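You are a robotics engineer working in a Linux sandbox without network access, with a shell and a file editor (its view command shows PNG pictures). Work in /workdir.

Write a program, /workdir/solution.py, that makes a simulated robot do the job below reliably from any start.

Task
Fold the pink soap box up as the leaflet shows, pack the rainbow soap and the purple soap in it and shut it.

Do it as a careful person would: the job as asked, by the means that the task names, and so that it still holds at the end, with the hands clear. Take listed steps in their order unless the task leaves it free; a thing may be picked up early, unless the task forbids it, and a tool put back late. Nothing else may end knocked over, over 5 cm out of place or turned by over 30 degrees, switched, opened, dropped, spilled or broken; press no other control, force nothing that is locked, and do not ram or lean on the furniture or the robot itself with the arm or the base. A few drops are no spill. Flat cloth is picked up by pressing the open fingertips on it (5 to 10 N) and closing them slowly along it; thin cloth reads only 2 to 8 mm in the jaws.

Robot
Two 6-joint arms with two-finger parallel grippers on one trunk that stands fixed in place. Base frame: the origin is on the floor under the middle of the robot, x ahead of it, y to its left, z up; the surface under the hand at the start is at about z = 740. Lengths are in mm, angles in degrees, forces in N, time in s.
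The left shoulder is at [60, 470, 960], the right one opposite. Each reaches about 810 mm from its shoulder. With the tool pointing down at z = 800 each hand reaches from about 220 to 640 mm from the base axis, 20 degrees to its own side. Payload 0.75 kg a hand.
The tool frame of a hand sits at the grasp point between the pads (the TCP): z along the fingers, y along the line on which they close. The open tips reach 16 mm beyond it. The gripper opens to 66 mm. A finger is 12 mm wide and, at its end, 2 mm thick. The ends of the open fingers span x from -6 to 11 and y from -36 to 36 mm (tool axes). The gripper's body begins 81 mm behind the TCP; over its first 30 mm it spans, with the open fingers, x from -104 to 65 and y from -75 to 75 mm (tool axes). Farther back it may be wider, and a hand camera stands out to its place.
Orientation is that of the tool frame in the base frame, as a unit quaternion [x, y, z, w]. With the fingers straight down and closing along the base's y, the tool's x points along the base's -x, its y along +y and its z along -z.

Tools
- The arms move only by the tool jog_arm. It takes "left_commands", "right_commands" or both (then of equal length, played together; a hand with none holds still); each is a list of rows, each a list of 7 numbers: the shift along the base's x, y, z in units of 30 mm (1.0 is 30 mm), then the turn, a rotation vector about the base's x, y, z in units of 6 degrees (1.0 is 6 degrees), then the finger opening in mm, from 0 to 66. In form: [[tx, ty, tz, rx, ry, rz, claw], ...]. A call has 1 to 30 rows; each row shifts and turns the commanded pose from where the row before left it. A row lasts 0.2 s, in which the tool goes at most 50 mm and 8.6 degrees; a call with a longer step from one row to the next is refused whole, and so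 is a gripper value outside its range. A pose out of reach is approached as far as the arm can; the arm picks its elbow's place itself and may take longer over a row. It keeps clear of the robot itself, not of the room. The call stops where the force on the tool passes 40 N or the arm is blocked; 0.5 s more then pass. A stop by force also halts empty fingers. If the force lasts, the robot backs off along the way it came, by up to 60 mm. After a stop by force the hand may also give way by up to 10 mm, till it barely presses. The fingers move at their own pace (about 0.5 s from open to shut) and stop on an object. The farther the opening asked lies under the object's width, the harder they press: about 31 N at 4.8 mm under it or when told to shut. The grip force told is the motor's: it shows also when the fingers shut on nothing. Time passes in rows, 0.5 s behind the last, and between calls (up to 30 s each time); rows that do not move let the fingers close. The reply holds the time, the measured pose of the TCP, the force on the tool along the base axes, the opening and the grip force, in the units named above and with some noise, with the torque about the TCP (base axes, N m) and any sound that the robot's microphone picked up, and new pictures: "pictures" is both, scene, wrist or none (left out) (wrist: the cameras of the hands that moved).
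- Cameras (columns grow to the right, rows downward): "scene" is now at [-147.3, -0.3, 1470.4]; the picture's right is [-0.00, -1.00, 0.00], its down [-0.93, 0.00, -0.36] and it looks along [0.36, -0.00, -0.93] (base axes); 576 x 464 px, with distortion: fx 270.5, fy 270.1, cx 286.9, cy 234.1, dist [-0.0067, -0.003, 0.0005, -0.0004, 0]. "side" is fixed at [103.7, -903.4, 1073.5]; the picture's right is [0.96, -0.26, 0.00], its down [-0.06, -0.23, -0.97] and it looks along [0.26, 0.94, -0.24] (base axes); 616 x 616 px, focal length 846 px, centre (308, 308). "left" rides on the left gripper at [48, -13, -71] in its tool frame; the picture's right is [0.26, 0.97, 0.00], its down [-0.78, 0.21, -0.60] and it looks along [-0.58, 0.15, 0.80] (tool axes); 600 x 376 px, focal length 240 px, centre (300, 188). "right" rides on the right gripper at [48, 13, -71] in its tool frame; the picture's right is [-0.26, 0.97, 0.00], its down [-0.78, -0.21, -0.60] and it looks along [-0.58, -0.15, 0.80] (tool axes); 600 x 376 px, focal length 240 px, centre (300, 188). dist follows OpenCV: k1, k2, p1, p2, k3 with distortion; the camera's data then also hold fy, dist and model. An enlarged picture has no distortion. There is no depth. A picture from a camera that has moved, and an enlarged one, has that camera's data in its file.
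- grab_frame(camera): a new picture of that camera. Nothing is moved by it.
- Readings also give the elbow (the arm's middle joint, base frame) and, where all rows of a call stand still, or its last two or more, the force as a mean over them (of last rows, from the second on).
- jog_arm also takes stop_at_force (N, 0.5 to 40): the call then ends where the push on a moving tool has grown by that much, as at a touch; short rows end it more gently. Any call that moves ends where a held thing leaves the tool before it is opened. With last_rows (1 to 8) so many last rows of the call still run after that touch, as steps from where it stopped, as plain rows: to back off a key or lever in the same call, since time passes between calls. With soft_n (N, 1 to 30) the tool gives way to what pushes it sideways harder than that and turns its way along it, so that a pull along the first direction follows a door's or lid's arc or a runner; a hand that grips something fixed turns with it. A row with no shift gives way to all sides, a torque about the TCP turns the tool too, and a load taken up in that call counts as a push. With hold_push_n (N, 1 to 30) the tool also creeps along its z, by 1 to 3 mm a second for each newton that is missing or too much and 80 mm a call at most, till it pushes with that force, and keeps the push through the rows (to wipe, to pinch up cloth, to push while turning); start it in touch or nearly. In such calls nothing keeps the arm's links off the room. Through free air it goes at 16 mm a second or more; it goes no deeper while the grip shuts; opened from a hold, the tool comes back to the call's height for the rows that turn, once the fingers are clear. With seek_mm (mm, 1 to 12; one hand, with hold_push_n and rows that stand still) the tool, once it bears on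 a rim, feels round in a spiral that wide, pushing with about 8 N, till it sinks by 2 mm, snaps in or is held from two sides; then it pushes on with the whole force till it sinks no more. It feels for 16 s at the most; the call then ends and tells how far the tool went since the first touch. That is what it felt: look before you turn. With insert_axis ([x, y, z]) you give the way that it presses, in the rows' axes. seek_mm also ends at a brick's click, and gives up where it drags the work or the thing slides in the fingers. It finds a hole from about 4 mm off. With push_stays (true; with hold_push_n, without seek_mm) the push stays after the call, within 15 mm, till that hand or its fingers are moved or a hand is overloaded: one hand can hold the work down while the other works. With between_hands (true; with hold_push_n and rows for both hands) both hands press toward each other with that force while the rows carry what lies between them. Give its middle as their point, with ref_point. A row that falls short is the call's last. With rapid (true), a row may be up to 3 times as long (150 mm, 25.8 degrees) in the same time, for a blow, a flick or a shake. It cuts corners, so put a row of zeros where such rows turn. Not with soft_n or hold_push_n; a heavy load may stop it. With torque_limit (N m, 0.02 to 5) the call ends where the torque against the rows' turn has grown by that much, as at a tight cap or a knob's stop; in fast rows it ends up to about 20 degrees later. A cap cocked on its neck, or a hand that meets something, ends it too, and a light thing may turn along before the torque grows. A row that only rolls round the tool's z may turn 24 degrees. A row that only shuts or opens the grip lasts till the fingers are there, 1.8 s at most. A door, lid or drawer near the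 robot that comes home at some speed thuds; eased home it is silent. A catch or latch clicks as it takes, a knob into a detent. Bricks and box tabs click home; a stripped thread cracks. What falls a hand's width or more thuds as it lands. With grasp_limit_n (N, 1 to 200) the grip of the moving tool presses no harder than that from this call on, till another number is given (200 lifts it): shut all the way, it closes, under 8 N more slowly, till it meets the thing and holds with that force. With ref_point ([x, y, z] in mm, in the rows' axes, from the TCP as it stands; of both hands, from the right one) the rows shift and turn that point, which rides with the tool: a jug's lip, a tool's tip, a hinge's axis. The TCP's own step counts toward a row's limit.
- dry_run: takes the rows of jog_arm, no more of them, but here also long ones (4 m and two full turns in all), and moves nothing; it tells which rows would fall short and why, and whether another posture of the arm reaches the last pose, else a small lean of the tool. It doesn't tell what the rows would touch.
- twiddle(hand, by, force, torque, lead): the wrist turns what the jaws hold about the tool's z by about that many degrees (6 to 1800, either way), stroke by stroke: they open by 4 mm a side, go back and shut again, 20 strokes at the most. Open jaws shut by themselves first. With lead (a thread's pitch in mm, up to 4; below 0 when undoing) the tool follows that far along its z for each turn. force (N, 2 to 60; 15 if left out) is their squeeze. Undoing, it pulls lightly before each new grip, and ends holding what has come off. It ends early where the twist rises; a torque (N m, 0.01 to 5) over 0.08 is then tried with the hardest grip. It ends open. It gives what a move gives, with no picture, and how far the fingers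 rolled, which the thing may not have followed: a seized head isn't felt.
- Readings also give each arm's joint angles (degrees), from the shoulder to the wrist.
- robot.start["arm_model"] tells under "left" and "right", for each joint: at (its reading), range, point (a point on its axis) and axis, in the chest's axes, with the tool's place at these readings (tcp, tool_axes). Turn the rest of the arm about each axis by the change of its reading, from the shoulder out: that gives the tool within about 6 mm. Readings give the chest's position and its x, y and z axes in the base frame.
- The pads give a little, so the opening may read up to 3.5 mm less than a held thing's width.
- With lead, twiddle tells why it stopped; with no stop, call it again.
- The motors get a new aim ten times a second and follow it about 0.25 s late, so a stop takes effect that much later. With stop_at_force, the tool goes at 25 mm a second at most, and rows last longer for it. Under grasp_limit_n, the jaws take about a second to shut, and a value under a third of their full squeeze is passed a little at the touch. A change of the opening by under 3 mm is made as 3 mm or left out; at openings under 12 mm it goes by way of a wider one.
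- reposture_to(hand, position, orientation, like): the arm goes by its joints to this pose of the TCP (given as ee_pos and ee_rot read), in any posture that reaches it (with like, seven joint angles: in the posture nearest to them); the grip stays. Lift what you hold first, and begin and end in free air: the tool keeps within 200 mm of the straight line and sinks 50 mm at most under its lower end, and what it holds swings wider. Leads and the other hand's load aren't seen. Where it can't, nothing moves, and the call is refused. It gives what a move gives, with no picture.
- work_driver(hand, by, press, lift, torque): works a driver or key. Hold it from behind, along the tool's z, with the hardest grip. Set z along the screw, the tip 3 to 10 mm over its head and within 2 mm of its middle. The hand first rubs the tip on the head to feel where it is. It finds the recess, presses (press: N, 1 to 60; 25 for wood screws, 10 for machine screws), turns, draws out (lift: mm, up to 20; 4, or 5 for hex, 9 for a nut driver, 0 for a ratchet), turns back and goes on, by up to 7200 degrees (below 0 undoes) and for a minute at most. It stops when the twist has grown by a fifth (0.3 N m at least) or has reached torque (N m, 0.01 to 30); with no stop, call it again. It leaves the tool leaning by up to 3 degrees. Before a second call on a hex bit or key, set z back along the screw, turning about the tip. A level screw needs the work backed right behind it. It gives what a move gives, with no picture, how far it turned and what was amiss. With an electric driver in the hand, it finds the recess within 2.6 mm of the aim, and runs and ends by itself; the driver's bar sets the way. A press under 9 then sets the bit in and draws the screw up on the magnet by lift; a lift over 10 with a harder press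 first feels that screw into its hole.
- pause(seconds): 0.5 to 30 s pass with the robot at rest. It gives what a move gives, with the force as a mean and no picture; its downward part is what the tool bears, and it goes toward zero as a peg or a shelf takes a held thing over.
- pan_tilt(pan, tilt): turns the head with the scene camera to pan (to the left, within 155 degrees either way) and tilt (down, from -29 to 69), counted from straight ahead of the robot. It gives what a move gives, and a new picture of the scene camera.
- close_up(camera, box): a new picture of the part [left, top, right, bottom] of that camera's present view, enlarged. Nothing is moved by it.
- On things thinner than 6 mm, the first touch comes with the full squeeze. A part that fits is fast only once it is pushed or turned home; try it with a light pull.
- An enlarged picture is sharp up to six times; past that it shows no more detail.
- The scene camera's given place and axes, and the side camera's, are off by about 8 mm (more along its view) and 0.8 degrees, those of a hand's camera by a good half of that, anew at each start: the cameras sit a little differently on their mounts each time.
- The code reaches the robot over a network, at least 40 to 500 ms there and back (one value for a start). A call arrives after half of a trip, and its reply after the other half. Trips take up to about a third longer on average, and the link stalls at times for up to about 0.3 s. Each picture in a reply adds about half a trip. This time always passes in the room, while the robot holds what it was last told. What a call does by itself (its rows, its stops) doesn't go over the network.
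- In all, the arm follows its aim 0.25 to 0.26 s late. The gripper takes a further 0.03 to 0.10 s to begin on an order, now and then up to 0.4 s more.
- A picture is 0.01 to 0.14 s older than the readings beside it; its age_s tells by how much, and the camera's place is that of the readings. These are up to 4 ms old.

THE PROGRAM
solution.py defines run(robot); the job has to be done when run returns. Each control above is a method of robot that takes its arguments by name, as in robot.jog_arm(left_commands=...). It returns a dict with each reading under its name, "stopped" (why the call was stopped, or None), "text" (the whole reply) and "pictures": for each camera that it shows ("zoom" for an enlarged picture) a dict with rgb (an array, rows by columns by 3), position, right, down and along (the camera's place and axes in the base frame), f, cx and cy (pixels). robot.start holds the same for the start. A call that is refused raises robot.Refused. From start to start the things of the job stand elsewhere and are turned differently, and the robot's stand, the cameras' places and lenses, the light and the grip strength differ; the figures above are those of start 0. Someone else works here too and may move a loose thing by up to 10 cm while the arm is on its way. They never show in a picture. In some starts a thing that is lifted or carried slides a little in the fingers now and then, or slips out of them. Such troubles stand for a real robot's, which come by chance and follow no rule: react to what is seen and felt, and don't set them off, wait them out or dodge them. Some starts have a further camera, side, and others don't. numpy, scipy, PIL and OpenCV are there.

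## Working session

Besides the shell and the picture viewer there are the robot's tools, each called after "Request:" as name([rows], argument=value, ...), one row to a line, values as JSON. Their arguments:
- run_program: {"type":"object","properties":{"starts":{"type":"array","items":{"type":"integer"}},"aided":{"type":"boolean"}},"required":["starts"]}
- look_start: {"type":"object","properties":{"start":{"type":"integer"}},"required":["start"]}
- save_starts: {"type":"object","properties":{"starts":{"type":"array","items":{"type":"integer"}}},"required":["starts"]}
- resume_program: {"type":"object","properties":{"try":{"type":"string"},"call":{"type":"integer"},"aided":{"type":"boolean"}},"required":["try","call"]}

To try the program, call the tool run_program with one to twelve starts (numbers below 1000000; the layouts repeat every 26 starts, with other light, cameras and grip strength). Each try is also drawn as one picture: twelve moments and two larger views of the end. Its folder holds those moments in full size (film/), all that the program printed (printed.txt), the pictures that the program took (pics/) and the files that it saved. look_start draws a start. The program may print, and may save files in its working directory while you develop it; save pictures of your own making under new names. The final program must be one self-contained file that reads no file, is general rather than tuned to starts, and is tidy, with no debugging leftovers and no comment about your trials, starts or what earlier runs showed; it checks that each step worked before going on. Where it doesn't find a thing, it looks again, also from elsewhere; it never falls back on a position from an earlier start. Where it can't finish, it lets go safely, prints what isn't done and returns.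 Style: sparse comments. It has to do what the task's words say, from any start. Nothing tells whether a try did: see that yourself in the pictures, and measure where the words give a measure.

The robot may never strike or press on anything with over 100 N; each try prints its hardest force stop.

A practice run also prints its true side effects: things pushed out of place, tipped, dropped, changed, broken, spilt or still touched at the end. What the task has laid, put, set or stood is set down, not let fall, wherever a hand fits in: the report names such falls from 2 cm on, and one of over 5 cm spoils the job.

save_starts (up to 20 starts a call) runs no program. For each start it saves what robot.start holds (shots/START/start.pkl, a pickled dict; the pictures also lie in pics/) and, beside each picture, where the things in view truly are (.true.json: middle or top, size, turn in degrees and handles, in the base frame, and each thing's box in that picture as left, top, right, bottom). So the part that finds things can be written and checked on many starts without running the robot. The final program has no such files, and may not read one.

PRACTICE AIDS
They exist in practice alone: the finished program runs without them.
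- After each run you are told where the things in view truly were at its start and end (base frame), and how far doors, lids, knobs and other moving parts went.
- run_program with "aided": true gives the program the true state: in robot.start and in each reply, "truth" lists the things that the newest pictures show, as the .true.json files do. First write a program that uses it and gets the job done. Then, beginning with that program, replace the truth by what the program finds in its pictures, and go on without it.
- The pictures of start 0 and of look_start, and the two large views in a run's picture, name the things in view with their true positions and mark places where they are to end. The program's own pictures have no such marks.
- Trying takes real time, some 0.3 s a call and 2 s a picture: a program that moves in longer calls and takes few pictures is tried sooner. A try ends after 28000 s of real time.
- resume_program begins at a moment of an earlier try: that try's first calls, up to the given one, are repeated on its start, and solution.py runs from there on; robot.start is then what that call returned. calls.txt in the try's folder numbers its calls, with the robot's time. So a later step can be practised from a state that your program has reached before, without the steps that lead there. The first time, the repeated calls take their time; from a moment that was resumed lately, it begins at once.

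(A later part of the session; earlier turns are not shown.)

Request:
run_program(starts=[6,7,12,5,22,16,18,13,25,0], aided=true)

```text
start 6: the program ran to its end; ended at 866 s after 423 calls; force stops 1, the hardest at 51 N; side effects: none; picture: runs/085_start6/film.png
truly, at the start (base frame, mm): pink soap box middle [327.0, 244.0, 741.0], turned 8.0 degrees; rainbow soap middle [495.0, -44.0, 758.0], turned 83.0 degrees; pink soap box inside top [327.0, 245.0, 743.0], turned 8.0 degrees; purple soap middle [401.0, -26.0, 758.0], turned 76.0 degrees; soap board middle [448.0, -35.0, 743.0], turned 79.0 degrees; pink soap box back wall middle [318.0, 313.0, 741.0], turned to -0.0 degrees (shut 90.0, open 0.0); pink soap box lid middle [309.0, 377.0, 741.0], turned to -0.0 degrees (shut 90.0, open 0.0); pink soap box right back ear middle [421.0, 326.0, 741.0], turned to 0.0 degrees (shut 90.0, open 0.0); pink soap box right lid wing middle [402.0, 392.0, 741.0], turned to 0.0 degrees (shut 90.0, open 0.0); pink soap box lid flap middle [301.0, 436.0, 741.0], turned to 0.0 degrees (shut 90.0, open 0.0); pink soap box right side middle [431.0, 258.0, 741.0], turned to 0.0 degrees (shut 90.0, open 0.0); pink soap box inner wall middle [342.0, 132.0, 741.0], turned to -0.0 degrees (shut 90.0, open 0.0); pink soap box left back ear middle [214.0, 298.0, 741.0], turned to 0.0 degrees (shut 90.0, open 0.0); pink soap box left lid wing middle [215.0, 366.0, 741.0], turned to 0.0 degrees (shut 90.0, open 0.0); pink soap box wall top middle [339.0, 153.0, 741.0], turned to -0.0 degrees (shut 90.0, open 0.0); pink soap box front wall middle [337.0, 174.0, 741.0], turned to -0.0 degrees (shut 90.0, open 0.0)
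truly, at the end (base frame, mm): pink soap box middle [323.0, 171.0, 741.0], turned 129.0 degrees; rainbow soap middle [495.0, -44.0, 758.0], turned 83.0 degrees; pink soap box inside top [322.0, 170.0, 743.0], turned 129.0 degrees; purple soap middle [401.0, -26.0, 758.0], turned 76.0 degrees; pink soap box right front ear middle [320.0, 255.0, 762.0], turned to 84.3 degrees (shut 90.0, open 0.0); pink soap box inner wall middle [368.0, 207.0, 787.0], turned to 9.3 degrees (shut 90.0, open 0.0); pink soap box wall top middle [380.0, 216.0, 772.0], turned to 76.9 degrees (shut 90.0, open 0.0); pink soap box right side middle [268.0, 240.0, 760.0], turned to 82.8 degrees (shut 90.0, open 0.0); pink soap box front wall middle [373.0, 211.0, 755.0], turned to 50.0 degrees (shut 90.0, open 0.0); pink soap box right back ear middle [242.0, 193.0, 762.0], turned to 85.2 degrees (shut 90.0, open 0.0); pink soap box left front ear middle [404.0, 150.0, 762.0], turned to 85.2 degrees (shut 90.0, open 0.0); pink soap box left side middle [379.0, 102.0, 760.0], turned to 82.3 degrees (shut 90.0, open 0.0); pink soap box back wall middle [269.0, 127.0, 741.0], turned to 0.0 degrees (shut 90.0, open 0.0); pink soap box left back ear middle [327.0, 86.0, 762.0], turned to 85.5 degrees (shut 90.0, open 0.0); pink soap box right lid wing middle [158.0, 159.0, 742.0], turned to 0.2 degrees (shut 90.0, open 0.0)
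truly, parts that move: pink soap box back wall turns from 90 (shut) to 0 (open) degrees: -0 at the start, -0.4 to 2.5 on the way, 0 at the end; pink soap box lid turns from 90 (shut) to 0 (open) degrees: -0 at the start, -0.2 to 0.3 on the way, 0.2 at the end; pink soap box right back ear turns from 90 (shut) to 0 (open) degrees: 0 at the start, -13.7 to 144.8 on the way, 85.2 at the end; pink soap box right lid wing turns from 90 (shut) to 0 (open) degrees: 0 at the start, 0 to 0.2 on the way, 0.2 at the end; pink soap box lid flap turns from 90 (shut) to 0 (open) degrees: 0 at the start, 0 to 0.1 on the way, 0.1 at the end; pink soap box right side turns from 90 (shut) to 0 (open) degrees: 0 at the start, 0 to 140.7 on the way, 82.8 at the end; pink soap box inner wall turns from 90 (shut) to 0 (open) degrees: -0 at the start, -0 to 19.4 on the way, 9.3 at the end; pink soap box left back ear turns from 90 (shut) to 0 (open) degrees: 0 at the start, -11.5 to 145.2 on the way, 85.5 at the end
EXC ['measuring', 'right side', 'left side']

start 7: the program ran to its end; ended at 1306 s after 538 calls; force stops 0; side effects: none; picture: runs/085_start7/film.png
truly, at the start (base frame, mm): pink soap box middle [327.0, 120.0, 741.0], turned 8.0 degrees; rainbow soap middle [435.0, -205.0, 758.0], turned 6.0 degrees; pink soap box inside top [327.0, 122.0, 743.0], turned 8.0 degrees; purple soap middle [431.0, -109.0, 758.0], turned -1.0 degrees; pink soap box right back ear middle [421.0, 202.0, 741.0], turned to 0.0 degrees (shut 90.0, open 0.0); pink soap box back wall middle [318.0, 189.0, 741.0], turned to -0.0 degrees (shut 90.0, open 0.0); pink soap box right lid wing middle [403.0, 268.0, 741.0], turned to 0.0 degrees (shut 90.0, open 0.0);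 pink soap box lid middle [309.0, 253.0, 741.0], turned to -0.0 degrees (shut 90.0, open 0.0); soap board middle [433.0, -157.0, 743.0], turned 2.0 degrees; pink soap box right side middle [431.0, 134.0, 741.0], turned to 0.0 degrees (shut 90.0, open 0.0); pink soap box inner wall middle [342.0, 9.0, 741.0], turned to -0.0 degrees (shut 90.0, open 0.0); pink soap box wall top middle [339.0, 30.0, 741.0], turned to -0.0 degrees (shut 90.0, open 0.0); pink soap box lid flap middle [301.0, 313.0, 741.0], turned to 0.0 degrees (shut 90.0, open 0.0); pink soap box front wall middle [336.0, 51.0, 741.0], turned to -0.0 degrees (shut 90.0, open 0.0); pink soap box right front ear middle [440.0, 64.0, 741.0], turned to 0.0 degrees (shut 90.0, open 0.0); pink soap box left back ear middle [214.0, 174.0, 741.0], turned to 0.0 degrees (shut 90.0, open 0.0)
truly, at the end (base frame, mm): pink soap box middle [386.0, 37.0, 741.0], turned -3.0 degrees; rainbow soap middle [349.0, 39.0, 755.0], turned -92.0 degrees; pink soap box inside top [386.0, 38.0, 743.0], turned -3.0 degrees; purple soap middle [419.0, 35.0, 755.0], turned -92.0 degrees; soap board middle [433.0, -157.0, 743.0], turned 2.0 degrees; pink soap box back wall middle [388.0, 89.0, 760.0], turned to 88.1 degrees (shut 90.0, open 0.0); pink soap box left back ear middle [322.0, 88.0, 759.0], turned to 89.3 degrees (shut 90.0, open 0.0); pink soap box right back ear middle [454.0, 82.0, 759.0], turned to 89.3 degrees (shut 90.0, open 0.0)
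truly, parts that move: pink soap box right back ear turns from 90 (shut) to 0 (open) degrees: 0 at the start, -2.9 to 143.7 on the way, 89.3 at the end; pink soap box back wall turns from 90 (shut) to 0 (open) degrees: -0 at the start, -0.5 to 90.8 on the way, 88.1 at the end; pink soap box right lid wing turns from 90 (shut) to 0 (open) degrees: 0 at the start, 0 to 167.1 on the way, 98 at the end; pink soap box lid turns from 90 (shut) to 0 (open) degrees: -0 at the start, -0.2 to 95.9 on the way, 95.9 at the end; pink soap box right side turns from 90 (shut) to 0 (open) degrees: 0 at the start, 0 to 135.6 on the way, 89.7 at the end; pink soap box inner wall turns from 90 (shut) to 0 (open) degrees: -0 at the start, -1.4 to 109 on the way, 96.2 at the end; pink soap box wall top turns from 90 (shut) to 0 (open) degrees: -0 at the start, -0 to 108.6 on the way, 82.6 at the end; pink soap box lid flap turns from 90 (shut) to 0 (open) degrees: 0 at the start, 0 to 121.1 on the way, 83.6 at the end

start 12: the program ran to its end; ended at 1518 s after 697 calls; force stops 0; side effects: none; picture: runs/085_start12/film.png
truly, at the start (base frame, mm): pink soap box middle [365.0, 243.0, 741.0], turned 172.0 degrees; rainbow soap middle [546.0, -178.0, 758.0], turned 67.0 degrees; pink soap box inside top [365.0, 241.0, 743.0], turned 172.0 degrees; purple soap middle [460.0, -134.0, 758.0], turned 60.0 degrees; pink soap box lid flap middle [337.0, 50.0, 741.0], turned to 0.0 degrees (shut 90.0, open 0.0); soap board middle [503.0, -156.0, 743.0], turned 63.0 degrees; pink soap box lid middle [346.0, 110.0, 741.0], turned to -0.0 degrees (shut 90.0, open 0.0); pink soap box back wall middle [355.0, 174.0, 741.0], turned to -0.0 degrees (shut 90.0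, open 0.0); pink soap box left lid wing middle [439.0, 94.0, 741.0], turned to 0.0 degrees (shut 90.0, open 0.0); pink soap box front wall middle [375.0, 312.0, 741.0], turned to -0.0 degrees (shut 90.0, open 0.0); pink soap box right side middle [262.0, 258.0, 741.0], turned to 0.0 degrees (shut 90.0, open 0.0); pink soap box right back ear middle [252.0, 190.0, 741.0], turned to 0.0 degrees (shut 90.0, open 0.0); pink soap box right lid wing middle [252.0, 121.0, 741.0], turned to 0.0 degrees (shut 90.0, open 0.0); pink soap box left side middle [469.0, 228.0, 741.0], turned to 0.0 degrees (shut 90.0, open 0.0); pink soap box left back ear middle [459.0, 160.0, 741.0], turned to 0.0 degrees (shut 90.0, open 0.0); pink soap box wall top middle [378.0, 333.0, 741.0], turned to -0.0 degrees (shut 90.0, open 0.0)
truly, at the end (base frame, mm): pink soap box middle [376.0, 45.0, 741.0], turned 15.0 degrees; rainbow soap middle [341.0, 41.0, 755.0], turned 104.0 degrees; pink soap box inside top [375.0, 46.0, 743.0], turned 15.0 degrees; purple soap middle [408.0, 52.0, 755.0], turned 104.0 degrees; pink soap box lid flap middle [361.0, 99.0, 871.0], turned to 6.8 degrees (shut 90.0, open 0.0); pink soap box right lid wing middle [439.0, 119.0, 813.0], turned to 97.9 degrees (shut 90.0, open 0.0); pink soap box lid middle [358.0, 111.0, 813.0], turned to 56.0 degrees (shut 90.0, open 0.0); soap board middle [503.0, -156.0, 743.0], turned 63.0 degrees; pink soap box right back ear middle [427.0, 110.0, 759.0], turned to 85.7 degrees (shut 90.0, open 0.0); pink soap box back wall middle [359.0, 107.0, 754.0], turned to 44.6 degrees (shut 90.0, open 0.0); pink soap box left lid wing middle [284.0, 78.0, 813.0], turned to 97.6 degrees (shut 90.0, open 0.0)
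truly, parts that move: pink soap box lid flap turns from 90 (shut) to 0 (open) degrees: 0 at the start, -51.2 to 104.1 on the way, 6.8 at the end; pink soap box lid turns from 90 (shut) to 0 (open) degrees: -0 at the start, -0.2 to 96.3 on the way, 56 at the end; pink soap box back wall turns from 90 (shut) to 0 (open) degrees: -0 at the start, -0.2 to 90.8 on the way, 44.6 at the end; pink soap box left lid wing turns from 90 (shut) to 0 (open) degrees: 0 at the start, 0 to 172 on the way, 97.6 at the end; pink soap box front wall turns from 90 (shut) to 0 (open) degrees: -0 at the start, -0.1 to 90.8 on the way, 89.1 at the end; pink soap box right side turns from 90 (shut) to 0 (open) degrees: 0 at the start, 0 to 140.9 on the way, 89.6 at the end; pink soap box right back ear turns from 90 (shut) to 0 (open) degrees: 0 at the start, -14.1 to 144.7 on the way, 85.7 at the end; pink soap box right lid wing turns from 90 (shut) to 0 (open) degrees: 0 at the start, -0.1 to 172 on the way, 97.9 at the end
EXC ['measuring', 'left side', 'right side', 'front wall', 'right lid wing', 'left lid wing', 'lid flap']

start 5: the program ran to its end; ended at 1460 s after 729 calls; force stops 0; side effects: none; picture: runs/085_start5/film.png
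truly, at the start (base frame, mm): pink soap box middle [378.0, 115.0, 741.0], turned 32.0 degrees; rainbow soap middle [369.0, -202.0, 758.0], turned -69.0 degrees; pink soap box inside top [377.0, 117.0, 743.0], turned 32.0 degrees; purple soap middle [461.0, -175.0, 758.0], turned -76.0 degrees; pink soap box back wall middle [341.0, 174.0, 741.0], turned to -0.0 degrees (shut 90.0, open 0.0); pink soap box left back ear middle [253.0, 118.0, 741.0], turned to 0.0 degrees (shut 90.0, open 0.0); pink soap box left side middle [290.0, 60.0, 741.0], turned to 0.0 degrees (shut 90.0, open 0.0); pink soap box lid middle [307.0, 229.0, 741.0], turned to -0.0 degrees (shut 90.0, open 0.0); pink soap box front wall middle [415.0, 56.0, 741.0], turned to -0.0 degrees (shut 90.0, open 0.0); pink soap box left lid wing middle [226.0, 181.0, 741.0], turned to 0.0 degrees (shut 90.0, open 0.0); pink soap box left front ear middle [327.0, 0.0, 741.0], turned to 0.0 degrees (shut 90.0, open 0.0); pink soap box wall top middle [427.0, 38.0, 741.0], turned to -0.0 degrees (shut 90.0, open 0.0); soap board middle [415.0, -189.0, 743.0], turned -73.0 degrees; pink soap box right back ear middle [430.0, 229.0, 741.0], turned to 0.0 degrees (shut 90.0, open 0.0); pink soap box right side middle [467.0, 171.0, 741.0], turned to 0.0 degrees (shut 90.0, open 0.0); pink soap box inner wall middle [438.0, 20.0, 741.0], turned to -0.0 degrees (shut 90.0, open 0.0)
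truly, at the end (base frame, mm): pink soap box middle [373.0, -53.0, 741.0], turned 4.0 degrees; rainbow soap middle [333.0, -62.0, 755.0], turned -80.0 degrees; pink soap box inside top [373.0, -52.0, 743.0], turned 4.0 degrees; purple soap middle [410.0, -56.0, 755.0], turned -93.0 degrees; soap board middle [420.0, -236.0, 743.0], turned -82.0 degrees; soap box leaflet middle [713.0, 278.0, 873.0], turned -83.0 degrees; pink soap box wall top middle [377.0, -102.0, 778.0], turned to 84.7 degrees (shut 90.0, open 0.0); pink soap box front wall middle [377.0, -105.0, 760.0], turned to 89.1 degrees (shut 90.0, open 0.0); pink soap box left front ear middle [313.0, -106.0, 758.0], turned to 89.5 degrees (shut 90.0, open 0.0); pink soap box inner wall middle [376.0, -98.0, 760.0], turned to 94.1 degrees (shut 90.0, open 0.0); pink soap box right front ear middle [440.0, -97.0, 758.0], turned to 89.5 degrees (shut 90.0, open 0.0)
truly, parts that move: pink soap box back wall turns from 90 (shut) to 0 (open) degrees: -0 at the start, -7.5 to 71 on the way, 39.5 at the end; pink soap box left back ear turns from 90 (shut) to 0 (open) degrees: 0 at the start, -4.9 to 145.6 on the way, 87.4 at the end; pink soap box left side turns from 90 (shut) to 0 (open) degrees: 0 at the start, 0 to 136.6 on the way, 92.1 at the end; pink soap box lid turns from 90 (shut) to 0 (open) degrees: -0 at the start, -0.2 to 106 on the way, 62.6 at the end; pink soap box front wall turns from 90 (shut) to 0 (open) degrees: -0 at the start, -0.1 to 90.8 on the way, 89.1 at the end; pink soap box left lid wing turns from 90 (shut) to 0 (open) degrees: 0 at the start, 0 to 172 on the way, 103.5 at the end; pink soap box left front ear turns from 90 (shut) to 0 (open) degrees: 0 at the start, -4.9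 to 143.9 on the way, 89.5 at the end; pink soap box wall top turns from 90 (shut) to 0 (open) degrees: -0 at the start, -0 to 103.8 on the way, 84.7 at the end
EXC ['measuring', 'right side', 'left side', 'front wall', 'right lid wing', 'left lid wing', 'lid flap']

start 22: the program ran to its end; ended at 837 s after 408 calls; force stops 2, the hardest at 50 N; side effects: none; picture: runs/085_start22/film.png
truly, at the start (base frame, mm): pink soap box middle [382.0, 127.0, 741.0], turned -18.0 degrees; rainbow soap middle [411.0, -116.0, 758.0], turned 116.0 degrees; pink soap box inside top [382.0, 128.0, 743.0], turned -18.0 degrees; purple soap middle [321.0, -152.0, 758.0], turned 109.0 degrees; soap board middle [366.0, -134.0, 743.0], turned 112.0 degrees; pink soap box left side middle [282.0, 160.0, 741.0], turned to 0.0 degrees (shut 90.0, open 0.0); pink soap box left front ear middle [260.0, 93.0, 741.0], turned to 0.0 degrees (shut 90.0, open 0.0); pink soap box front wall middle [360.0, 60.0, 741.0], turned to -0.0 degrees (shut 90.0, open 0.0); pink soap box wall top middle [353.0, 40.0, 741.0], turned to -0.0 degrees (shut 90.0, open 0.0); pink soap box left back ear middle [304.0, 225.0, 741.0], turned to 0.0 degrees (shut 90.0, open 0.0); pink soap box back wall middle [403.0, 193.0, 741.0], turned to -0.0 degrees (shut 90.0, open 0.0); pink soap box inner wall middle [346.0, 20.0, 741.0], turned to -0.0 degrees (shut 90.0, open 0.0); pink soap box left lid wing middle [335.0, 286.0, 741.0], turned to 0.0 degrees (shut 90.0, open 0.0); pink soap box lid middle [424.0, 254.0, 741.0], turned to -0.0 degrees (shut 90.0, open 0.0); pink soap box right side middle [481.0, 94.0, 741.0], turned to 0.0 degrees (shut 90.0, open 0.0); pink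 soap box right front ear middle [458.0, 27.0, 741.0], turned to 0.0 degrees (shut 90.0, open 0.0)
truly, at the end (base frame, mm): pink soap box middle [334.0, 178.0, 742.0], turned 158.0 degrees; rainbow soap middle [411.0, -116.0, 758.0], turned 116.0 degrees; pink soap box inside top [333.0, 176.0, 743.0], turned 158.0 degrees; purple soap middle [321.0, -152.0, 758.0], turned 109.0 degrees; pink soap box inner wall middle [357.0, 235.0, 791.0], turned to 6.8 degrees (shut 90.0, open 0.0); pink soap box wall top middle [361.0, 245.0, 773.0], turned to 63.5 degrees (shut 90.0, open 0.0); pink soap box right front ear middle [290.0, 250.0, 763.0], turned to 84.2 degrees (shut 90.0, open 0.0); pink soap box front wall middle [357.0, 236.0, 756.0], turned to 51.2 degrees (shut 90.0, open 0.0); pink soap box left front ear middle [415.0, 199.0, 763.0], turned to 85.0 degrees (shut 90.0, open 0.0); pink soap box right side middle [251.0, 211.0, 759.0], turned to 79.9 degrees (shut 90.0, open 0.0); pink soap box left side middle [417.0, 144.0, 759.0], turned to 81.1 degrees (shut 90.0, open 0.0); pink soap box right back ear middle [248.0, 153.0, 762.0], turned to 70.3 degrees (shut 90.0, open 0.0); soap board middle [366.0, -134.0, 743.0], turned 112.0 degrees; soap box leaflet middle [698.0, 260.0, 873.0], turned -100.0 degrees; pink soap box left back ear middle [379.0, 106.0, 762.0], turned to 85.5 degrees (shut 90.0, open 0.0); pink soap box back wall middle [308.0, 113.0, 741.0], turned to -0.0 degrees (shut 90.0, open 0.0)
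truly, parts that move: pink soap box left side turns from 90 (shut) to 0 (open) degrees: 0 at the start, -0.1 to 137.5 on the way, 81.1 at the end; pink soap box left front ear turns from 90 (shut) to 0 (open) degrees: 0 at the start, -6.9 to 143.9 on the way, 85 at the end; pink soap box front wall turns from 90 (shut) to 0 (open) degrees: -0 at the start, -0.1 to 91.6 on the way, 51.2 at the end; pink soap box wall top turns from 90 (shut) to 0 (open) degrees: -0 at the start, -0 to 110.7 on the way, 63.5 at the end; pink soap box left back ear turns from 90 (shut) to 0 (open) degrees: 0 at the start, -6.8 to 145.3 on the way, 85.5 at the end; pink soap box back wall turns from 90 (shut) to 0 (open) degrees: -0 at the start, -0.2 to 0.8 on the way, -0 at the end; pink soap box inner wall turns from 90 (shut) to 0 (open) degrees: -0 at the start, -0.1 to 14.3 on the way, 6.8 at the end; pink soap box left lid wing turns from 90 (shut) to 0 (open) degrees: 0 at the start, 0 to 0.1 on the way, 0.1 at the end
EXC ['measuring', 'right side', 'left side']

start 16: the program ran to its end; ended at 1182 s after 611 calls; force stops 0; side effects: none; picture: runs/085_start16/film.png
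truly, at the start (base frame, mm): pink soap box middle [304.0, 155.0, 741.0], turned 6.0 degrees; rainbow soap middle [359.0, -67.0, 758.0], turned -122.0 degrees; pink soap box inside top [304.0, 156.0, 743.0], turned 6.0 degrees; purple soap middle [437.0, -124.0, 758.0], turned -129.0 degrees; pink soap box right back ear middle [400.0, 234.0, 741.0], turned to 0.0 degrees (shut 90.0, open 0.0); pink soap box right side middle [408.0, 166.0, 741.0], turned to 0.0 degrees (shut 90.0, open 0.0); pink soap box back wall middle [297.0, 224.0, 741.0], turned to -0.0 degrees (shut 90.0, open 0.0); pink soap box right lid wing middle [384.0, 300.0, 741.0], turned to 0.0 degrees (shut 90.0, open 0.0); pink soap box lid middle [290.0, 288.0, 741.0], turned to -0.0 degrees (shut 90.0, open 0.0); pink soap box right front ear middle [415.0, 96.0, 741.0], turned to 0.0 degrees (shut 90.0, open 0.0); pink soap box front wall middle [311.0, 85.0, 741.0], turned to -0.0 degrees (shut 90.0, open 0.0); pink soap box lid flap middle [283.0, 348.0, 741.0], turned to 0.0 degrees (shut 90.0, open 0.0); pink soap box wall top middle [314.0, 64.0, 741.0], turned to -0.0 degrees (shut 90.0, open 0.0); pink soap box left back ear middle [193.0, 212.0, 741.0], turned to 0.0 degrees (shut 90.0, open 0.0); pink soap box inner wall middle [316.0, 43.0, 741.0], turned to -0.0 degrees (shut 90.0, open 0.0); pink soap box left side middle [200.0, 144.0, 741.0], turned to 0.0 degrees (shut 90.0, open 0.0)
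truly, at the end (base frame, mm): pink soap box middle [333.0, 96.0, 741.0], turned -2.0 degrees; rainbow soap middle [302.0, 107.0, 755.0], turned -92.0 degrees; pink soap box inside top [334.0, 98.0, 743.0], turned -2.0 degrees; purple soap middle [372.0, 88.0, 755.0], turned -93.0 degrees; pink soap box back wall middle [335.0, 148.0, 760.0], turned to 88.8 degrees (shut 90.0, open 0.0); pink soap box right back ear middle [401.0, 142.0, 759.0], turned to 89.4 degrees (shut 90.0, open 0.0); pink soap box left back ear middle [269.0, 147.0, 759.0], turned to 89.4 degrees (shut 90.0, open 0.0); pink soap box lid middle [334.0, 102.0, 774.0], turned to 95.3 degrees (shut 90.0, open 0.0); pink soap box right lid wing middle [414.0, 98.0, 761.0], turned to 97.5 degrees (shut 90.0, open 0.0); pink soap box right side middle [420.0, 93.0, 760.0], turned to 89.6 degrees (shut 90.0, open 0.0); soap board middle [398.0, -96.0, 743.0], turned -126.0 degrees; pink soap box left lid wing middle [254.0, 103.0, 762.0], turned to 100.3 degrees (shut 90.0, open 0.0); pink soap box left side middle [247.0, 99.0, 760.0], turned to 89.6 degrees (shut 90.0, open 0.0)
truly, parts that move: pink soap box right back ear turns from 90 (shut) to 0 (open) degrees: 0 at the start, -6.1 to 142.4 on the way, 89.4 at the end; pink soap box right side turns from 90 (shut) to 0 (open) degrees: 0 at the start, 0 to 137.1 on the way, 89.6 at the end; pink soap box back wall turns from 90 (shut) to 0 (open) degrees: -0 at the start, -0.1 to 90.8 on the way, 88.8 at the end; pink soap box right lid wing turns from 90 (shut) to 0 (open) degrees: 0 at the start, 0 to 168.3 on the way, 97.5 at the end; pink soap box lid turns from 90 (shut) to 0 (open) degrees: -0 at the start, -0.1 to 95.3 on the way,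 95.3 at the end; pink soap box right front ear turns from 90 (shut) to 0 (open) degrees: 0 at the start, -6.1 to 145.4 on the way, 89.4 at the end; pink soap box front wall turns from 90 (shut) to 0 (open) degrees: -0 at the start, -0.1 to 92.5 on the way, 89.2 at the end; pink soap box lid flap turns from 90 (shut) to 0 (open) degrees: 0 at the start, 0 to 114.8 on the way, 84.4 at the end

start 18: the program ran to its end; ended at 1371 s after 683 calls; force stops 0; side effects: none; picture: runs/085_start18/film.png
truly, at the start (base frame, mm): pink soap box middle [274.0, 105.0, 741.0], turned -79.0 degrees; rainbow soap middle [396.0, -175.0, 758.0], turned 19.0 degrees; pink soap box inside top [275.0, 105.0, 743.0], turned -79.0 degrees; purple soap middle [371.0, -82.0, 758.0], turned 12.0 degrees; pink soap box back wall middle [342.0, 118.0, 741.0], turned to -0.0 degrees (shut 90.0, open 0.0); pink soap box lid middle [405.0, 131.0, 741.0], turned to -0.0 degrees (shut 90.0, open 0.0); pink soap box left back ear middle [321.0, 220.0, 741.0], turned to 0.0 degrees (shut 90.0, open 0.0); pink soap box right back ear middle [361.0, 16.0, 741.0], turned to 0.0 degrees (shut 90.0, open 0.0); soap board middle [383.0, -129.0, 743.0], turned 15.0 degrees; pink soap box left side middle [253.0, 207.0, 741.0], turned to 0.0 degrees (shut 90.0, open 0.0); pink soap box left lid wing middle [389.0, 224.0, 741.0], turned to 0.0 degrees (shut 90.0, open 0.0); pink soap box right lid wing middle [426.0, 38.0, 741.0], turned to 0.0 degrees (shut 90.0, open 0.0); pink soap box right side middle [294.0, 2.0, 741.0], turned to 0.0 degrees (shut 90.0, open 0.0); pink soap box front wall middle [205.0, 91.0, 741.0], turned to -0.0 degrees (shut 90.0, open 0.0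); pink soap box lid flap middle [464.0, 143.0, 741.0], turned to 0.0 degrees (shut 90.0, open 0.0); pink soap box wall top middle [184.0, 87.0, 741.0], turned to -0.0 degrees (shut 90.0, open 0.0)
truly, at the end (base frame, mm): pink soap box middle [361.0, 65.0, 741.0], turned -3.0 degrees; rainbow soap middle [327.0, 61.0, 755.0], turned -89.0 degrees; pink soap box inside top [361.0, 67.0, 743.0], turned -3.0 degrees; purple soap middle [398.0, 67.0, 755.0], turned 86.0 degrees; pink soap box lid flap middle [366.0, 165.0, 855.0], turned to 60.7 degrees (shut 90.0, open 0.0); pink soap box lid middle [365.0, 163.0, 801.0], turned to 51.3 degrees (shut 90.0, open 0.0); pink soap box left lid wing middle [286.0, 155.0, 806.0], turned to 103.3 degrees (shut 90.0, open 0.0); pink soap box right lid wing middle [444.0, 147.0, 806.0], turned to 103.3 degrees (shut 90.0, open 0.0); pink soap box back wall middle [364.0, 134.0, 749.0], turned to 23.1 degrees (shut 90.0, open 0.0); soap board middle [383.0, -128.0, 743.0], turned 15.0 degrees; pink soap box left back ear middle [298.0, 118.0, 759.0], turned to 86.2 degrees (shut 90.0, open 0.0); pink soap box right back ear middle [429.0, 112.0, 760.0], turned to 85.0 degrees (shut 90.0, open 0.0)
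truly, parts that move: pink soap box back wall turns from 90 (shut) to 0 (open) degrees: -0 at the start, -0.1 to 90.7 on the way, 23.1 at the end; pink soap box lid turns from 90 (shut) to 0 (open) degrees: -0 at the start, -0.1 to 101.3 on the way, 51.3 at the end; pink soap box left back ear turns from 90 (shut) to 0 (open) degrees: 0 at the start, -16.2 to 143.2 on the way, 86.2 at the end; pink soap box right back ear turns from 90 (shut) to 0 (open) degrees: 0 at the start, -8.8 to 144.1 on the way, 85 at the end; pink soap box left side turns from 90 (shut) to 0 (open) degrees: 0 at the start, 0 to 141.7 on the way, 92 at the end; pink soap box left lid wing turns from 90 (shut) to 0 (open) degrees: 0 at the start, -0.2 to 172 on the way, 103.3 at the end; pink soap box right lid wing turns from 90 (shut) to 0 (open) degrees: 0 at the start, -0.1 to 172 on the way, 103.3 at the end; pink soap box right side turns from 90 (shut) to 0 (open) degrees: 0 at the start, 0 to 138.4 on the way, 89 at the end
EXC ['measuring', 'left side', 'right side', 'front wall', 'left lid wing', 'right lid wing', 'lid flap']

start 13: the program ran to its end; ended at 1368 s after 681 calls; force stops 0; side effects: none; picture: runs/085_start13/film.png
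truly, at the start (base frame, mm): pink soap box middle [331.0, 227.0, 741.0], turned -123.0 degrees; rainbow soap middle [367.0, -187.0, 758.0], turned 36.0 degrees; pink soap box inside top [332.0, 226.0, 743.0], turned -123.0 degrees; purple soap middle [317.0, -106.0, 758.0], turned 29.0 degrees; pink soap box back wall middle [389.0, 189.0, 741.0], turned to -0.0 degrees (shut 90.0, open 0.0); pink soap box lid middle [443.0, 153.0, 741.0], turned to -0.0 degrees (shut 90.0, open 0.0); pink soap box front wall middle [272.0, 265.0, 741.0], turned to -0.0 degrees (shut 90.0, open 0.0); pink soap box left side middle [388.0, 314.0, 741.0], turned to 0.0 degrees (shut 90.0, open 0.0); pink soap box left back ear middle [445.0, 276.0, 741.0], turned to 0.0 degrees (shut 90.0, open 0.0); pink soap box right side middle [273.0, 139.0, 741.0], turned to 0.0 degrees (shut 90.0, open 0.0); pink soap box right back ear middle [331.0, 102.0, 741.0], turned to 0.0 degrees (shut 90.0, open 0.0); pink soap box wall top middle [254.0, 277.0, 741.0], turned to -0.0 degrees (shut 90.0, open 0.0); soap board middle [342.0, -147.0, 743.0], turned 32.0 degrees; pink soap box left lid wing middle [497.0, 231.0, 741.0], turned to 0.0 degrees (shut 90.0, open 0.0); pink soap box left front ear middle [329.0, 353.0, 741.0], turned to 0.0 degrees (shut 90.0, open 0.0); pink soap box right lid wing middle [393.0, 73.0, 741.0], turned to 0.0 degrees (shut 90.0, open 0.0)
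truly, at the end (base frame, mm): pink soap box middle [334.0, 58.0, 741.0], turned 1.0 degrees; rainbow soap middle [300.0, 54.0, 755.0], turned -83.0 degrees; pink soap box inside top [334.0, 60.0, 743.0], turned 1.0 degrees; purple soap middle [370.0, 56.0, 755.0], turned -92.0 degrees; pink soap box lid flap middle [332.0, 161.0, 850.0], turned to 63.4 degrees (shut 90.0, open 0.0); pink soap box lid middle [332.0, 158.0, 797.0], turned to 56.6 degrees (shut 90.0, open 0.0); pink soap box right lid wing middle [412.0, 148.0, 802.0], turned to 103.4 degrees (shut 90.0, open 0.0); pink soap box left lid wing middle [254.0, 145.0, 802.0], turned to 103.4 degrees (shut 90.0, open 0.0); soap board middle [341.0, -149.0, 743.0], turned 33.0 degrees; pink soap box back wall middle [333.0, 127.0, 747.0], turned to 16.7 degrees (shut 90.0, open 0.0); pink soap box right back ear middle [399.0, 109.0, 760.0], turned to 85.6 degrees (shut 90.0, open 0.0); pink soap box left back ear middle [268.0, 107.0, 759.0], turned to 85.2 degrees (shut 90.0, open 0.0)
truly, parts that move: pink soap box back wall turns from 90 (shut) to 0 (open) degrees: -0 at the start, -0.1 to 91.2 on the way, 16.7 at the end; pink soap box lid turns from 90 (shut) to 0 (open) degrees: -0 at the start, -0.2 to 99.1 on the way, 56.6 at the end; pink soap box front wall turns from 90 (shut) to 0 (open) degrees: -0 at the start, -0.1 to 90.7 on the way, 89.1 at the end; pink soap box left side turns from 90 (shut) to 0 (open) degrees: 0 at the start, 0 to 140.1 on the way, 91.9 at the end; pink soap box left back ear turns from 90 (shut) to 0 (open) degrees: 0 at the start, -12.5 to 143.6 on the way, 85.2 at the end; pink soap box right side turns from 90 (shut) to 0 (open) degrees: 0 at the start, 0 to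 136.8 on the way, 89.2 at the end; pink soap box right back ear turns from 90 (shut) to 0 (open) degrees: 0 at the start, -5.3 to 145.5 on the way, 85.6 at the end; pink soap box wall top turns from 90 (shut) to 0 (open) degrees: -0 at the start, -0 to 110.8 on the way, 92.9 at the end
EXC ['measuring', 'left side', 'right side', 'front wall', 'left lid wing', 'right lid wing', 'lid flap']

start 25: the program ran to its end; ended at 1256 s after 543 calls; force stops 0; side effects: none; picture: runs/085_start25/film.png
truly, at the start (base frame, mm): pink soap box middle [376.0, 97.0, 741.0], turned -7.0 degrees; rainbow soap middle [499.0, -362.0, 758.0], turned 3.0 degrees; pink soap box inside top [376.0, 98.0, 743.0], turned -7.0 degrees; purple soap middle [500.0, -266.0, 758.0], turned -4.0 degrees; soap board middle [500.0, -314.0, 743.0], turned -1.0 degrees; pink soap box front wall middle [367.0, 27.0, 741.0], turned to -0.0 degrees (shut 90.0, open 0.0); pink soap box wall top middle [365.0, 6.0, 741.0], turned to -0.0 degrees (shut 90.0, open 0.0); pink soap box inner wall middle [362.0, -15.0, 741.0], turned to -0.0 degrees (shut 90.0, open 0.0); pink soap box left front ear middle [264.0, 39.0, 741.0], turned to 0.0 degrees (shut 90.0, open 0.0); pink soap box left side middle [272.0, 109.0, 741.0], turned to 0.0 degrees (shut 90.0, open 0.0); pink soap box right front ear middle [471.0, 14.0, 741.0], turned to 0.0 degrees (shut 90.0, open 0.0); pink soap box back wall middle [384.0, 166.0, 741.0], turned to -0.0 degrees (shut 90.0, open 0.0); pink soap box right side middle [480.0, 84.0, 741.0], turned to 0.0 degrees (shut 90.0, open 0.0); pink soap box left back ear middle [280.0, 177.0, 741.0], turned to 0.0 degrees (shut 90.0, open 0.0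); pink soap box right back ear middle [487.0, 152.0, 741.0], turned to 0.0 degrees (shut 90.0, open 0.0); pink soap box lid middle [392.0, 230.0, 741.0], turned to -0.0 degrees (shut 90.0, open 0.0)
truly, at the end (base frame, mm): pink soap box middle [386.0, 43.0, 741.0], turned -3.0 degrees; rainbow soap middle [351.0, 51.0, 755.0], turned -93.0 degrees; pink soap box inside top [387.0, 45.0, 743.0], turned -3.0 degrees; purple soap middle [421.0, 38.0, 755.0], turned -94.0 degrees; soap board middle [500.0, -314.0, 743.0], turned -1.0 degrees; pink soap box back wall middle [389.0, 96.0, 760.0], turned to 86.4 degrees (shut 90.0, open 0.0); pink soap box left back ear middle [323.0, 95.0, 759.0], turned to 89.2 degrees (shut 90.0, open 0.0); pink soap box right back ear middle [455.0, 88.0, 759.0], turned to 89.2 degrees (shut 90.0, open 0.0)
truly, parts that move: pink soap box front wall turns from 90 (shut) to 0 (open) degrees: -0 at the start, -0.1 to 91.6 on the way, 89.2 at the end; pink soap box wall top turns from 90 (shut) to 0 (open) degrees: -0 at the start, -0 to 114.1 on the way, 83.3 at the end; pink soap box inner wall turns from 90 (shut) to 0 (open) degrees: -0 at the start, -0 to 109.6 on the way, 95.5 at the end; pink soap box left front ear turns from 90 (shut) to 0 (open) degrees: 0 at the start, -10.6 to 144.5 on the way, 89.4 at the end; pink soap box left side turns from 90 (shut) to 0 (open) degrees: 0 at the start, -0.1 to 139.2 on the way, 90.1 at the end; pink soap box right front ear turns from 90 (shut) to 0 (open) degrees: 0 at the start, -4.9 to 141.2 on the way, 89.4 at the end; pink soap box back wall turns from 90 (shut) to 0 (open) degrees: -0 at the start, -0.4 to 90.8 on the way, 86.4 at the end; pink soap box right side turns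 from 90 (shut) to 0 (open) degrees: 0 at the start, 0 to 136.5 on the way, 90.1 at the end

start 0: the program ran to its end; ended at 1594 s after 848 calls; force stops 0; side effects: none; picture: runs/085_start0/film.png
truly, at the start (base frame, mm): pink soap box middle [259.0, 41.0, 741.0], turned -102.0 degrees; rainbow soap middle [352.0, -259.0, 758.0], turned -169.0 degrees; pink soap box inside top [260.0, 41.0, 743.0], turned -102.0 degrees; purple soap middle [363.0, -354.0, 758.0], turned -176.0 degrees; pink soap box lid middle [390.0, 12.0, 741.0], turned to -0.0 degrees (shut 90.0, open 0.0); pink soap box back wall middle [327.0, 26.0, 741.0], turned to -0.0 degrees (shut 90.0, open 0.0); pink soap box right lid wing middle [371.0, -80.0, 741.0], turned to 0.0 degrees (shut 90.0, open 0.0); pink soap box lid flap middle [448.0, -1.0, 741.0], turned to 0.0 degrees (shut 90.0, open 0.0); pink soap box right back ear middle [303.0, -75.0, 741.0], turned to 0.0 degrees (shut 90.0, open 0.0); pink soap box left lid wing middle [412.0, 104.0, 741.0], turned to 0.0 degrees (shut 90.0, open 0.0); pink soap box left back ear middle [348.0, 128.0, 741.0], turned to 0.0 degrees (shut 90.0, open 0.0); pink soap box right side middle [236.0, -61.0, 741.0], turned to 0.0 degrees (shut 90.0, open 0.0); pink soap box left side middle [281.0, 144.0, 741.0], turned to 0.0 degrees (shut 90.0, open 0.0); pink soap box front wall middle [190.0, 56.0, 741.0], turned to -0.0 degrees (shut 90.0, open 0.0); pink soap box left front ear middle [212.0, 158.0, 741.0], turned to 0.0 degrees (shut 90.0, open 0.0); soap board middle [358.0, -307.0, 743.0], turned -173.0 degrees
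truly, at the end (base frame, mm): pink soap box middle [388.0, -50.0, 741.0], turned 1.0 degrees; rainbow soap middle [354.0, -53.0, 755.0], turned 97.0 degrees; pink soap box inside top [388.0, -48.0, 743.0], turned 1.0 degrees; purple soap middle [423.0, -52.0, 755.0], turned 87.0 degrees; soap board middle [358.0, -306.0, 743.0], turned -173.0 degrees; pink soap box wall top middle [389.0, -98.0, 778.0], turned to 89.8 degrees (shut 90.0, open 0.0); pink soap box front wall middle [389.0, -101.0, 760.0], turned to 89.1 degrees (shut 90.0, open 0.0); pink soap box left front ear middle [326.0, -100.0, 758.0], turned to 89.5 degrees (shut 90.0, open 0.0); pink soap box inner wall middle [389.0, -94.0, 760.0], turned to 89.0 degrees (shut 90.0, open 0.0)
truly, parts that move: pink soap box lid turns from 90 (shut) to 0 (open) degrees: -0 at the start, -0.2 to 114.7 on the way, 69 at the end; pink soap box back wall turns from 90 (shut) to 0 (open) degrees: -0 at the start, -0.1 to 79 on the way, 45 at the end; pink soap box right lid wing turns from 90 (shut) to 0 (open) degrees: 0 at the start, -0.1 to 172 on the way, 103.6 at the end; pink soap box lid flap turns from 90 (shut) to 0 (open) degrees: 0 at the start, 0 to 107.7 on the way, 63.4 at the end; pink soap box right back ear turns from 90 (shut) to 0 (open) degrees: 0 at the start, -13.6 to 141.8 on the way, 87.6 at the end; pink soap box left lid wing turns from 90 (shut) to 0 (open) degrees: 0 at the start, -0.3 to 172 on the way, 103.6 at the end; pink soap box left back ear turns from 90 (shut) to 0 (open) degrees: 0 at the start, -11.2 to 141.9 on the way, 87.6 at the end; pink soap box right side turns from 90 (shut) to 0 (open) degrees: 0 at the start, 0 to 140.6 on the way, 92.2 at the end
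EXC ['measuring', 'right side', 'left side', 'front wall', 'right lid wing', 'left lid wing', 'lid flap']
```

```bash
cd /workdir; for s in 6 22 12 5 18 13 0 7 16 25; do echo == $s; grep "TROUBLE\|STOP\|REACH\|LAG" runs/085_start$s/log.txt | grep -v "held thing" | cut -c1-130; done
```

```text
== 6
#275 TROUBLE the box isn't where it was expected | 
#297 TROUBLE the box isn't where it was expected | 
#318 TROUBLE the box isn't where it was expected | 
#341 TROUBLE the box isn't where it was expected | 
#364 TROUBLE the box isn't where it was expected | 
#416 STOP stopped in row 5 (left hand): the force on the tool passed its limit at 51 N (the readings True
#417 TROUBLE stopped in row 5 (left hand): the force on the tool passed its limit at 51 N (the readings are from after the stop); 
== 22
#32 LAG right [-2.3 -3.4 -8.9]
#280 STOP stopped in row 2 (left hand): the force on the tool passed its limit at 40 N (the readings True
#280 TROUBLE stopped in row 2 (left hand): the force on the tool passed its limit at 40 N (the readings are from after the stop); 
#357 STOP stopped in row 3 (left hand): the force on the tool passed its limit at 50 N (the readings True
#358 TROUBLE stopped in row 3 (left hand): the force on the tool passed its limit at 50 N (the readings are from after the stop); 
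#370 TROUBLE the box isn't where it was expected | 
#381 TROUBLE the box isn't where it was expected | 
#392 TROUBLE the box isn't where it was expected | 
#403 TROUBLE the box isn't where it was expected | 
== 12
#39 LAG right [ 5.8  4.5 12.6]
#204 LAG right [-3.2 -3.4 -7.9]
#543 TROUBLE the flap doesn't go in | 
#566 TROUBLE the box isn't where it was expected | 
#624 TROUBLE the lid doesn't stay shut | 
#671 TROUBLE the lid doesn't stay shut | 
#681 TROUBLE the box isn't where it was expected |  {LF:6.9 LID:56.5 BW:35.3}
#692 TROUBLE the box isn't where it was expected |  {LID:56.2 BW:44.8}
== 5
#308 LAG right [-1.6  1.2 -6.9]
#520 TROUBLE the lid doesn't stay shut | 
#570 TROUBLE the lid doesn't stay shut | 
#586 TROUBLE the purple soap isn't where it was seen | 
#640 TROUBLE the lid doesn't go down |  {LF:62.9 LID:65.7 WT:84.4 IW:94.4 LLW:104 RLW:103 BW:41.2 LBE:87.4 RBE:87.4} at [380.   1.
#652 TROUBLE the purple soap isn't where it was seen |  {LID:78.5 RBE:93.0 BW:43.6 LBE:91.2} at [367. -21.   5.   0.]
#723 TROUBLE the lid doesn't go down |  {LF:62.9 LID:63.3 LLW:104 RLW:104 BW:39.8 LBE:87.4 RBE:87.4} at [373. -53.   4.   0.]
== 18
#322 LAG right [-2.6 -4.3 -5.7]
#528 LAG right [-2.8 -4.6 -5.1]
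#551 TROUBLE the flap doesn't go in | 
#588 TROUBLE the box isn't where it was expected | 
#628 TROUBLE the lid doesn't go down |  {LF:62.8 LID:63.7 WT:92.3 IW:86.6 RLW:103 LLW:103 BW:39.0 RBE:87.3 LBE:87.3} at [338.  48.
#651 TROUBLE the box isn't where it was expected | 
#673 REACH [right hand out of reach, approached as far as the arm can: row 19 (row 19: the arm would meet the other arm; short by 
#673 TROUBLE a pose was out of reach | 
#678 LAG right [-42.5  33.6 -16.2]
#678 TROUBLE the right hand is held up |  {LF:60.7 LID:51.3}
== 13
#560 TROUBLE the lid doesn't go down |  {LF:20.4 LID:63.5 BW:68.3 LBE:87.4}
#572 TROUBLE the box isn't where it was expected |  {LF:98.8 RBE:89.4 LID:88.8 BW:23.5 LBE:89.0} at [363.  82. -12.   0.]
#583 TROUBLE the box isn't where it was expected |  {LF:106 LID:85.6 BW:22.6 LBE:84.8}
#605 TROUBLE the box isn't where it was expected | 
#646 TROUBLE the lid doesn't go down |  {LF:59.6 LID:63.7 LLW:103 RLW:103 BW:47.9 LBE:87.7 RBE:87.7} at [356.  28.  -8.   0.]
#654 LAG left [5.3 2.9 4.5]
#675 TROUBLE the box isn't where it was expected | 
== 0
#406 TROUBLE the tabs didn't click |  {IW:90.3 FW:89.1}
#661 TROUBLE the lid doesn't go down |  {LID:71.1 FW:89.1 LLW:102 RLW:102 BW:31.7 LBE:86.9 RBE:86.9} at [407. -22.  -3.   0.]
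#669 LAG left [ 2.9 -1.1  9.4]
#673 TROUBLE the box isn't where it was expected | 
#741 TROUBLE the lid doesn't go down |  {LF:63.4 LID:68.6 IW:89.0 LLW:104 RLW:104 BW:38.6 LBE:87.3 RBE:87.3} at [365. -74.   2.   
#758 TROUBLE the purple soap isn't where it was seen | 
#798 TROUBLE the box isn't where it was expected | 
#842 TROUBLE the lid doesn't go down |  {LF:63.4 LID:69.0 RLW:104 LLW:104 BW:45.0 RBE:87.6 LBE:87.6 RS:92.2} at [388. -50.   1.   
== 7
== 16
#28 LAG right [-1.3 -2.7 -9.1]
#85 LAG left [ 4.8  5.2 -0.3]
#301 TROUBLE the front wall jams | 
#396 LAG right [-2.5 -3.  -7.6]
== 25
#330 LAG right [-4.1 -0.  -6. ]
```

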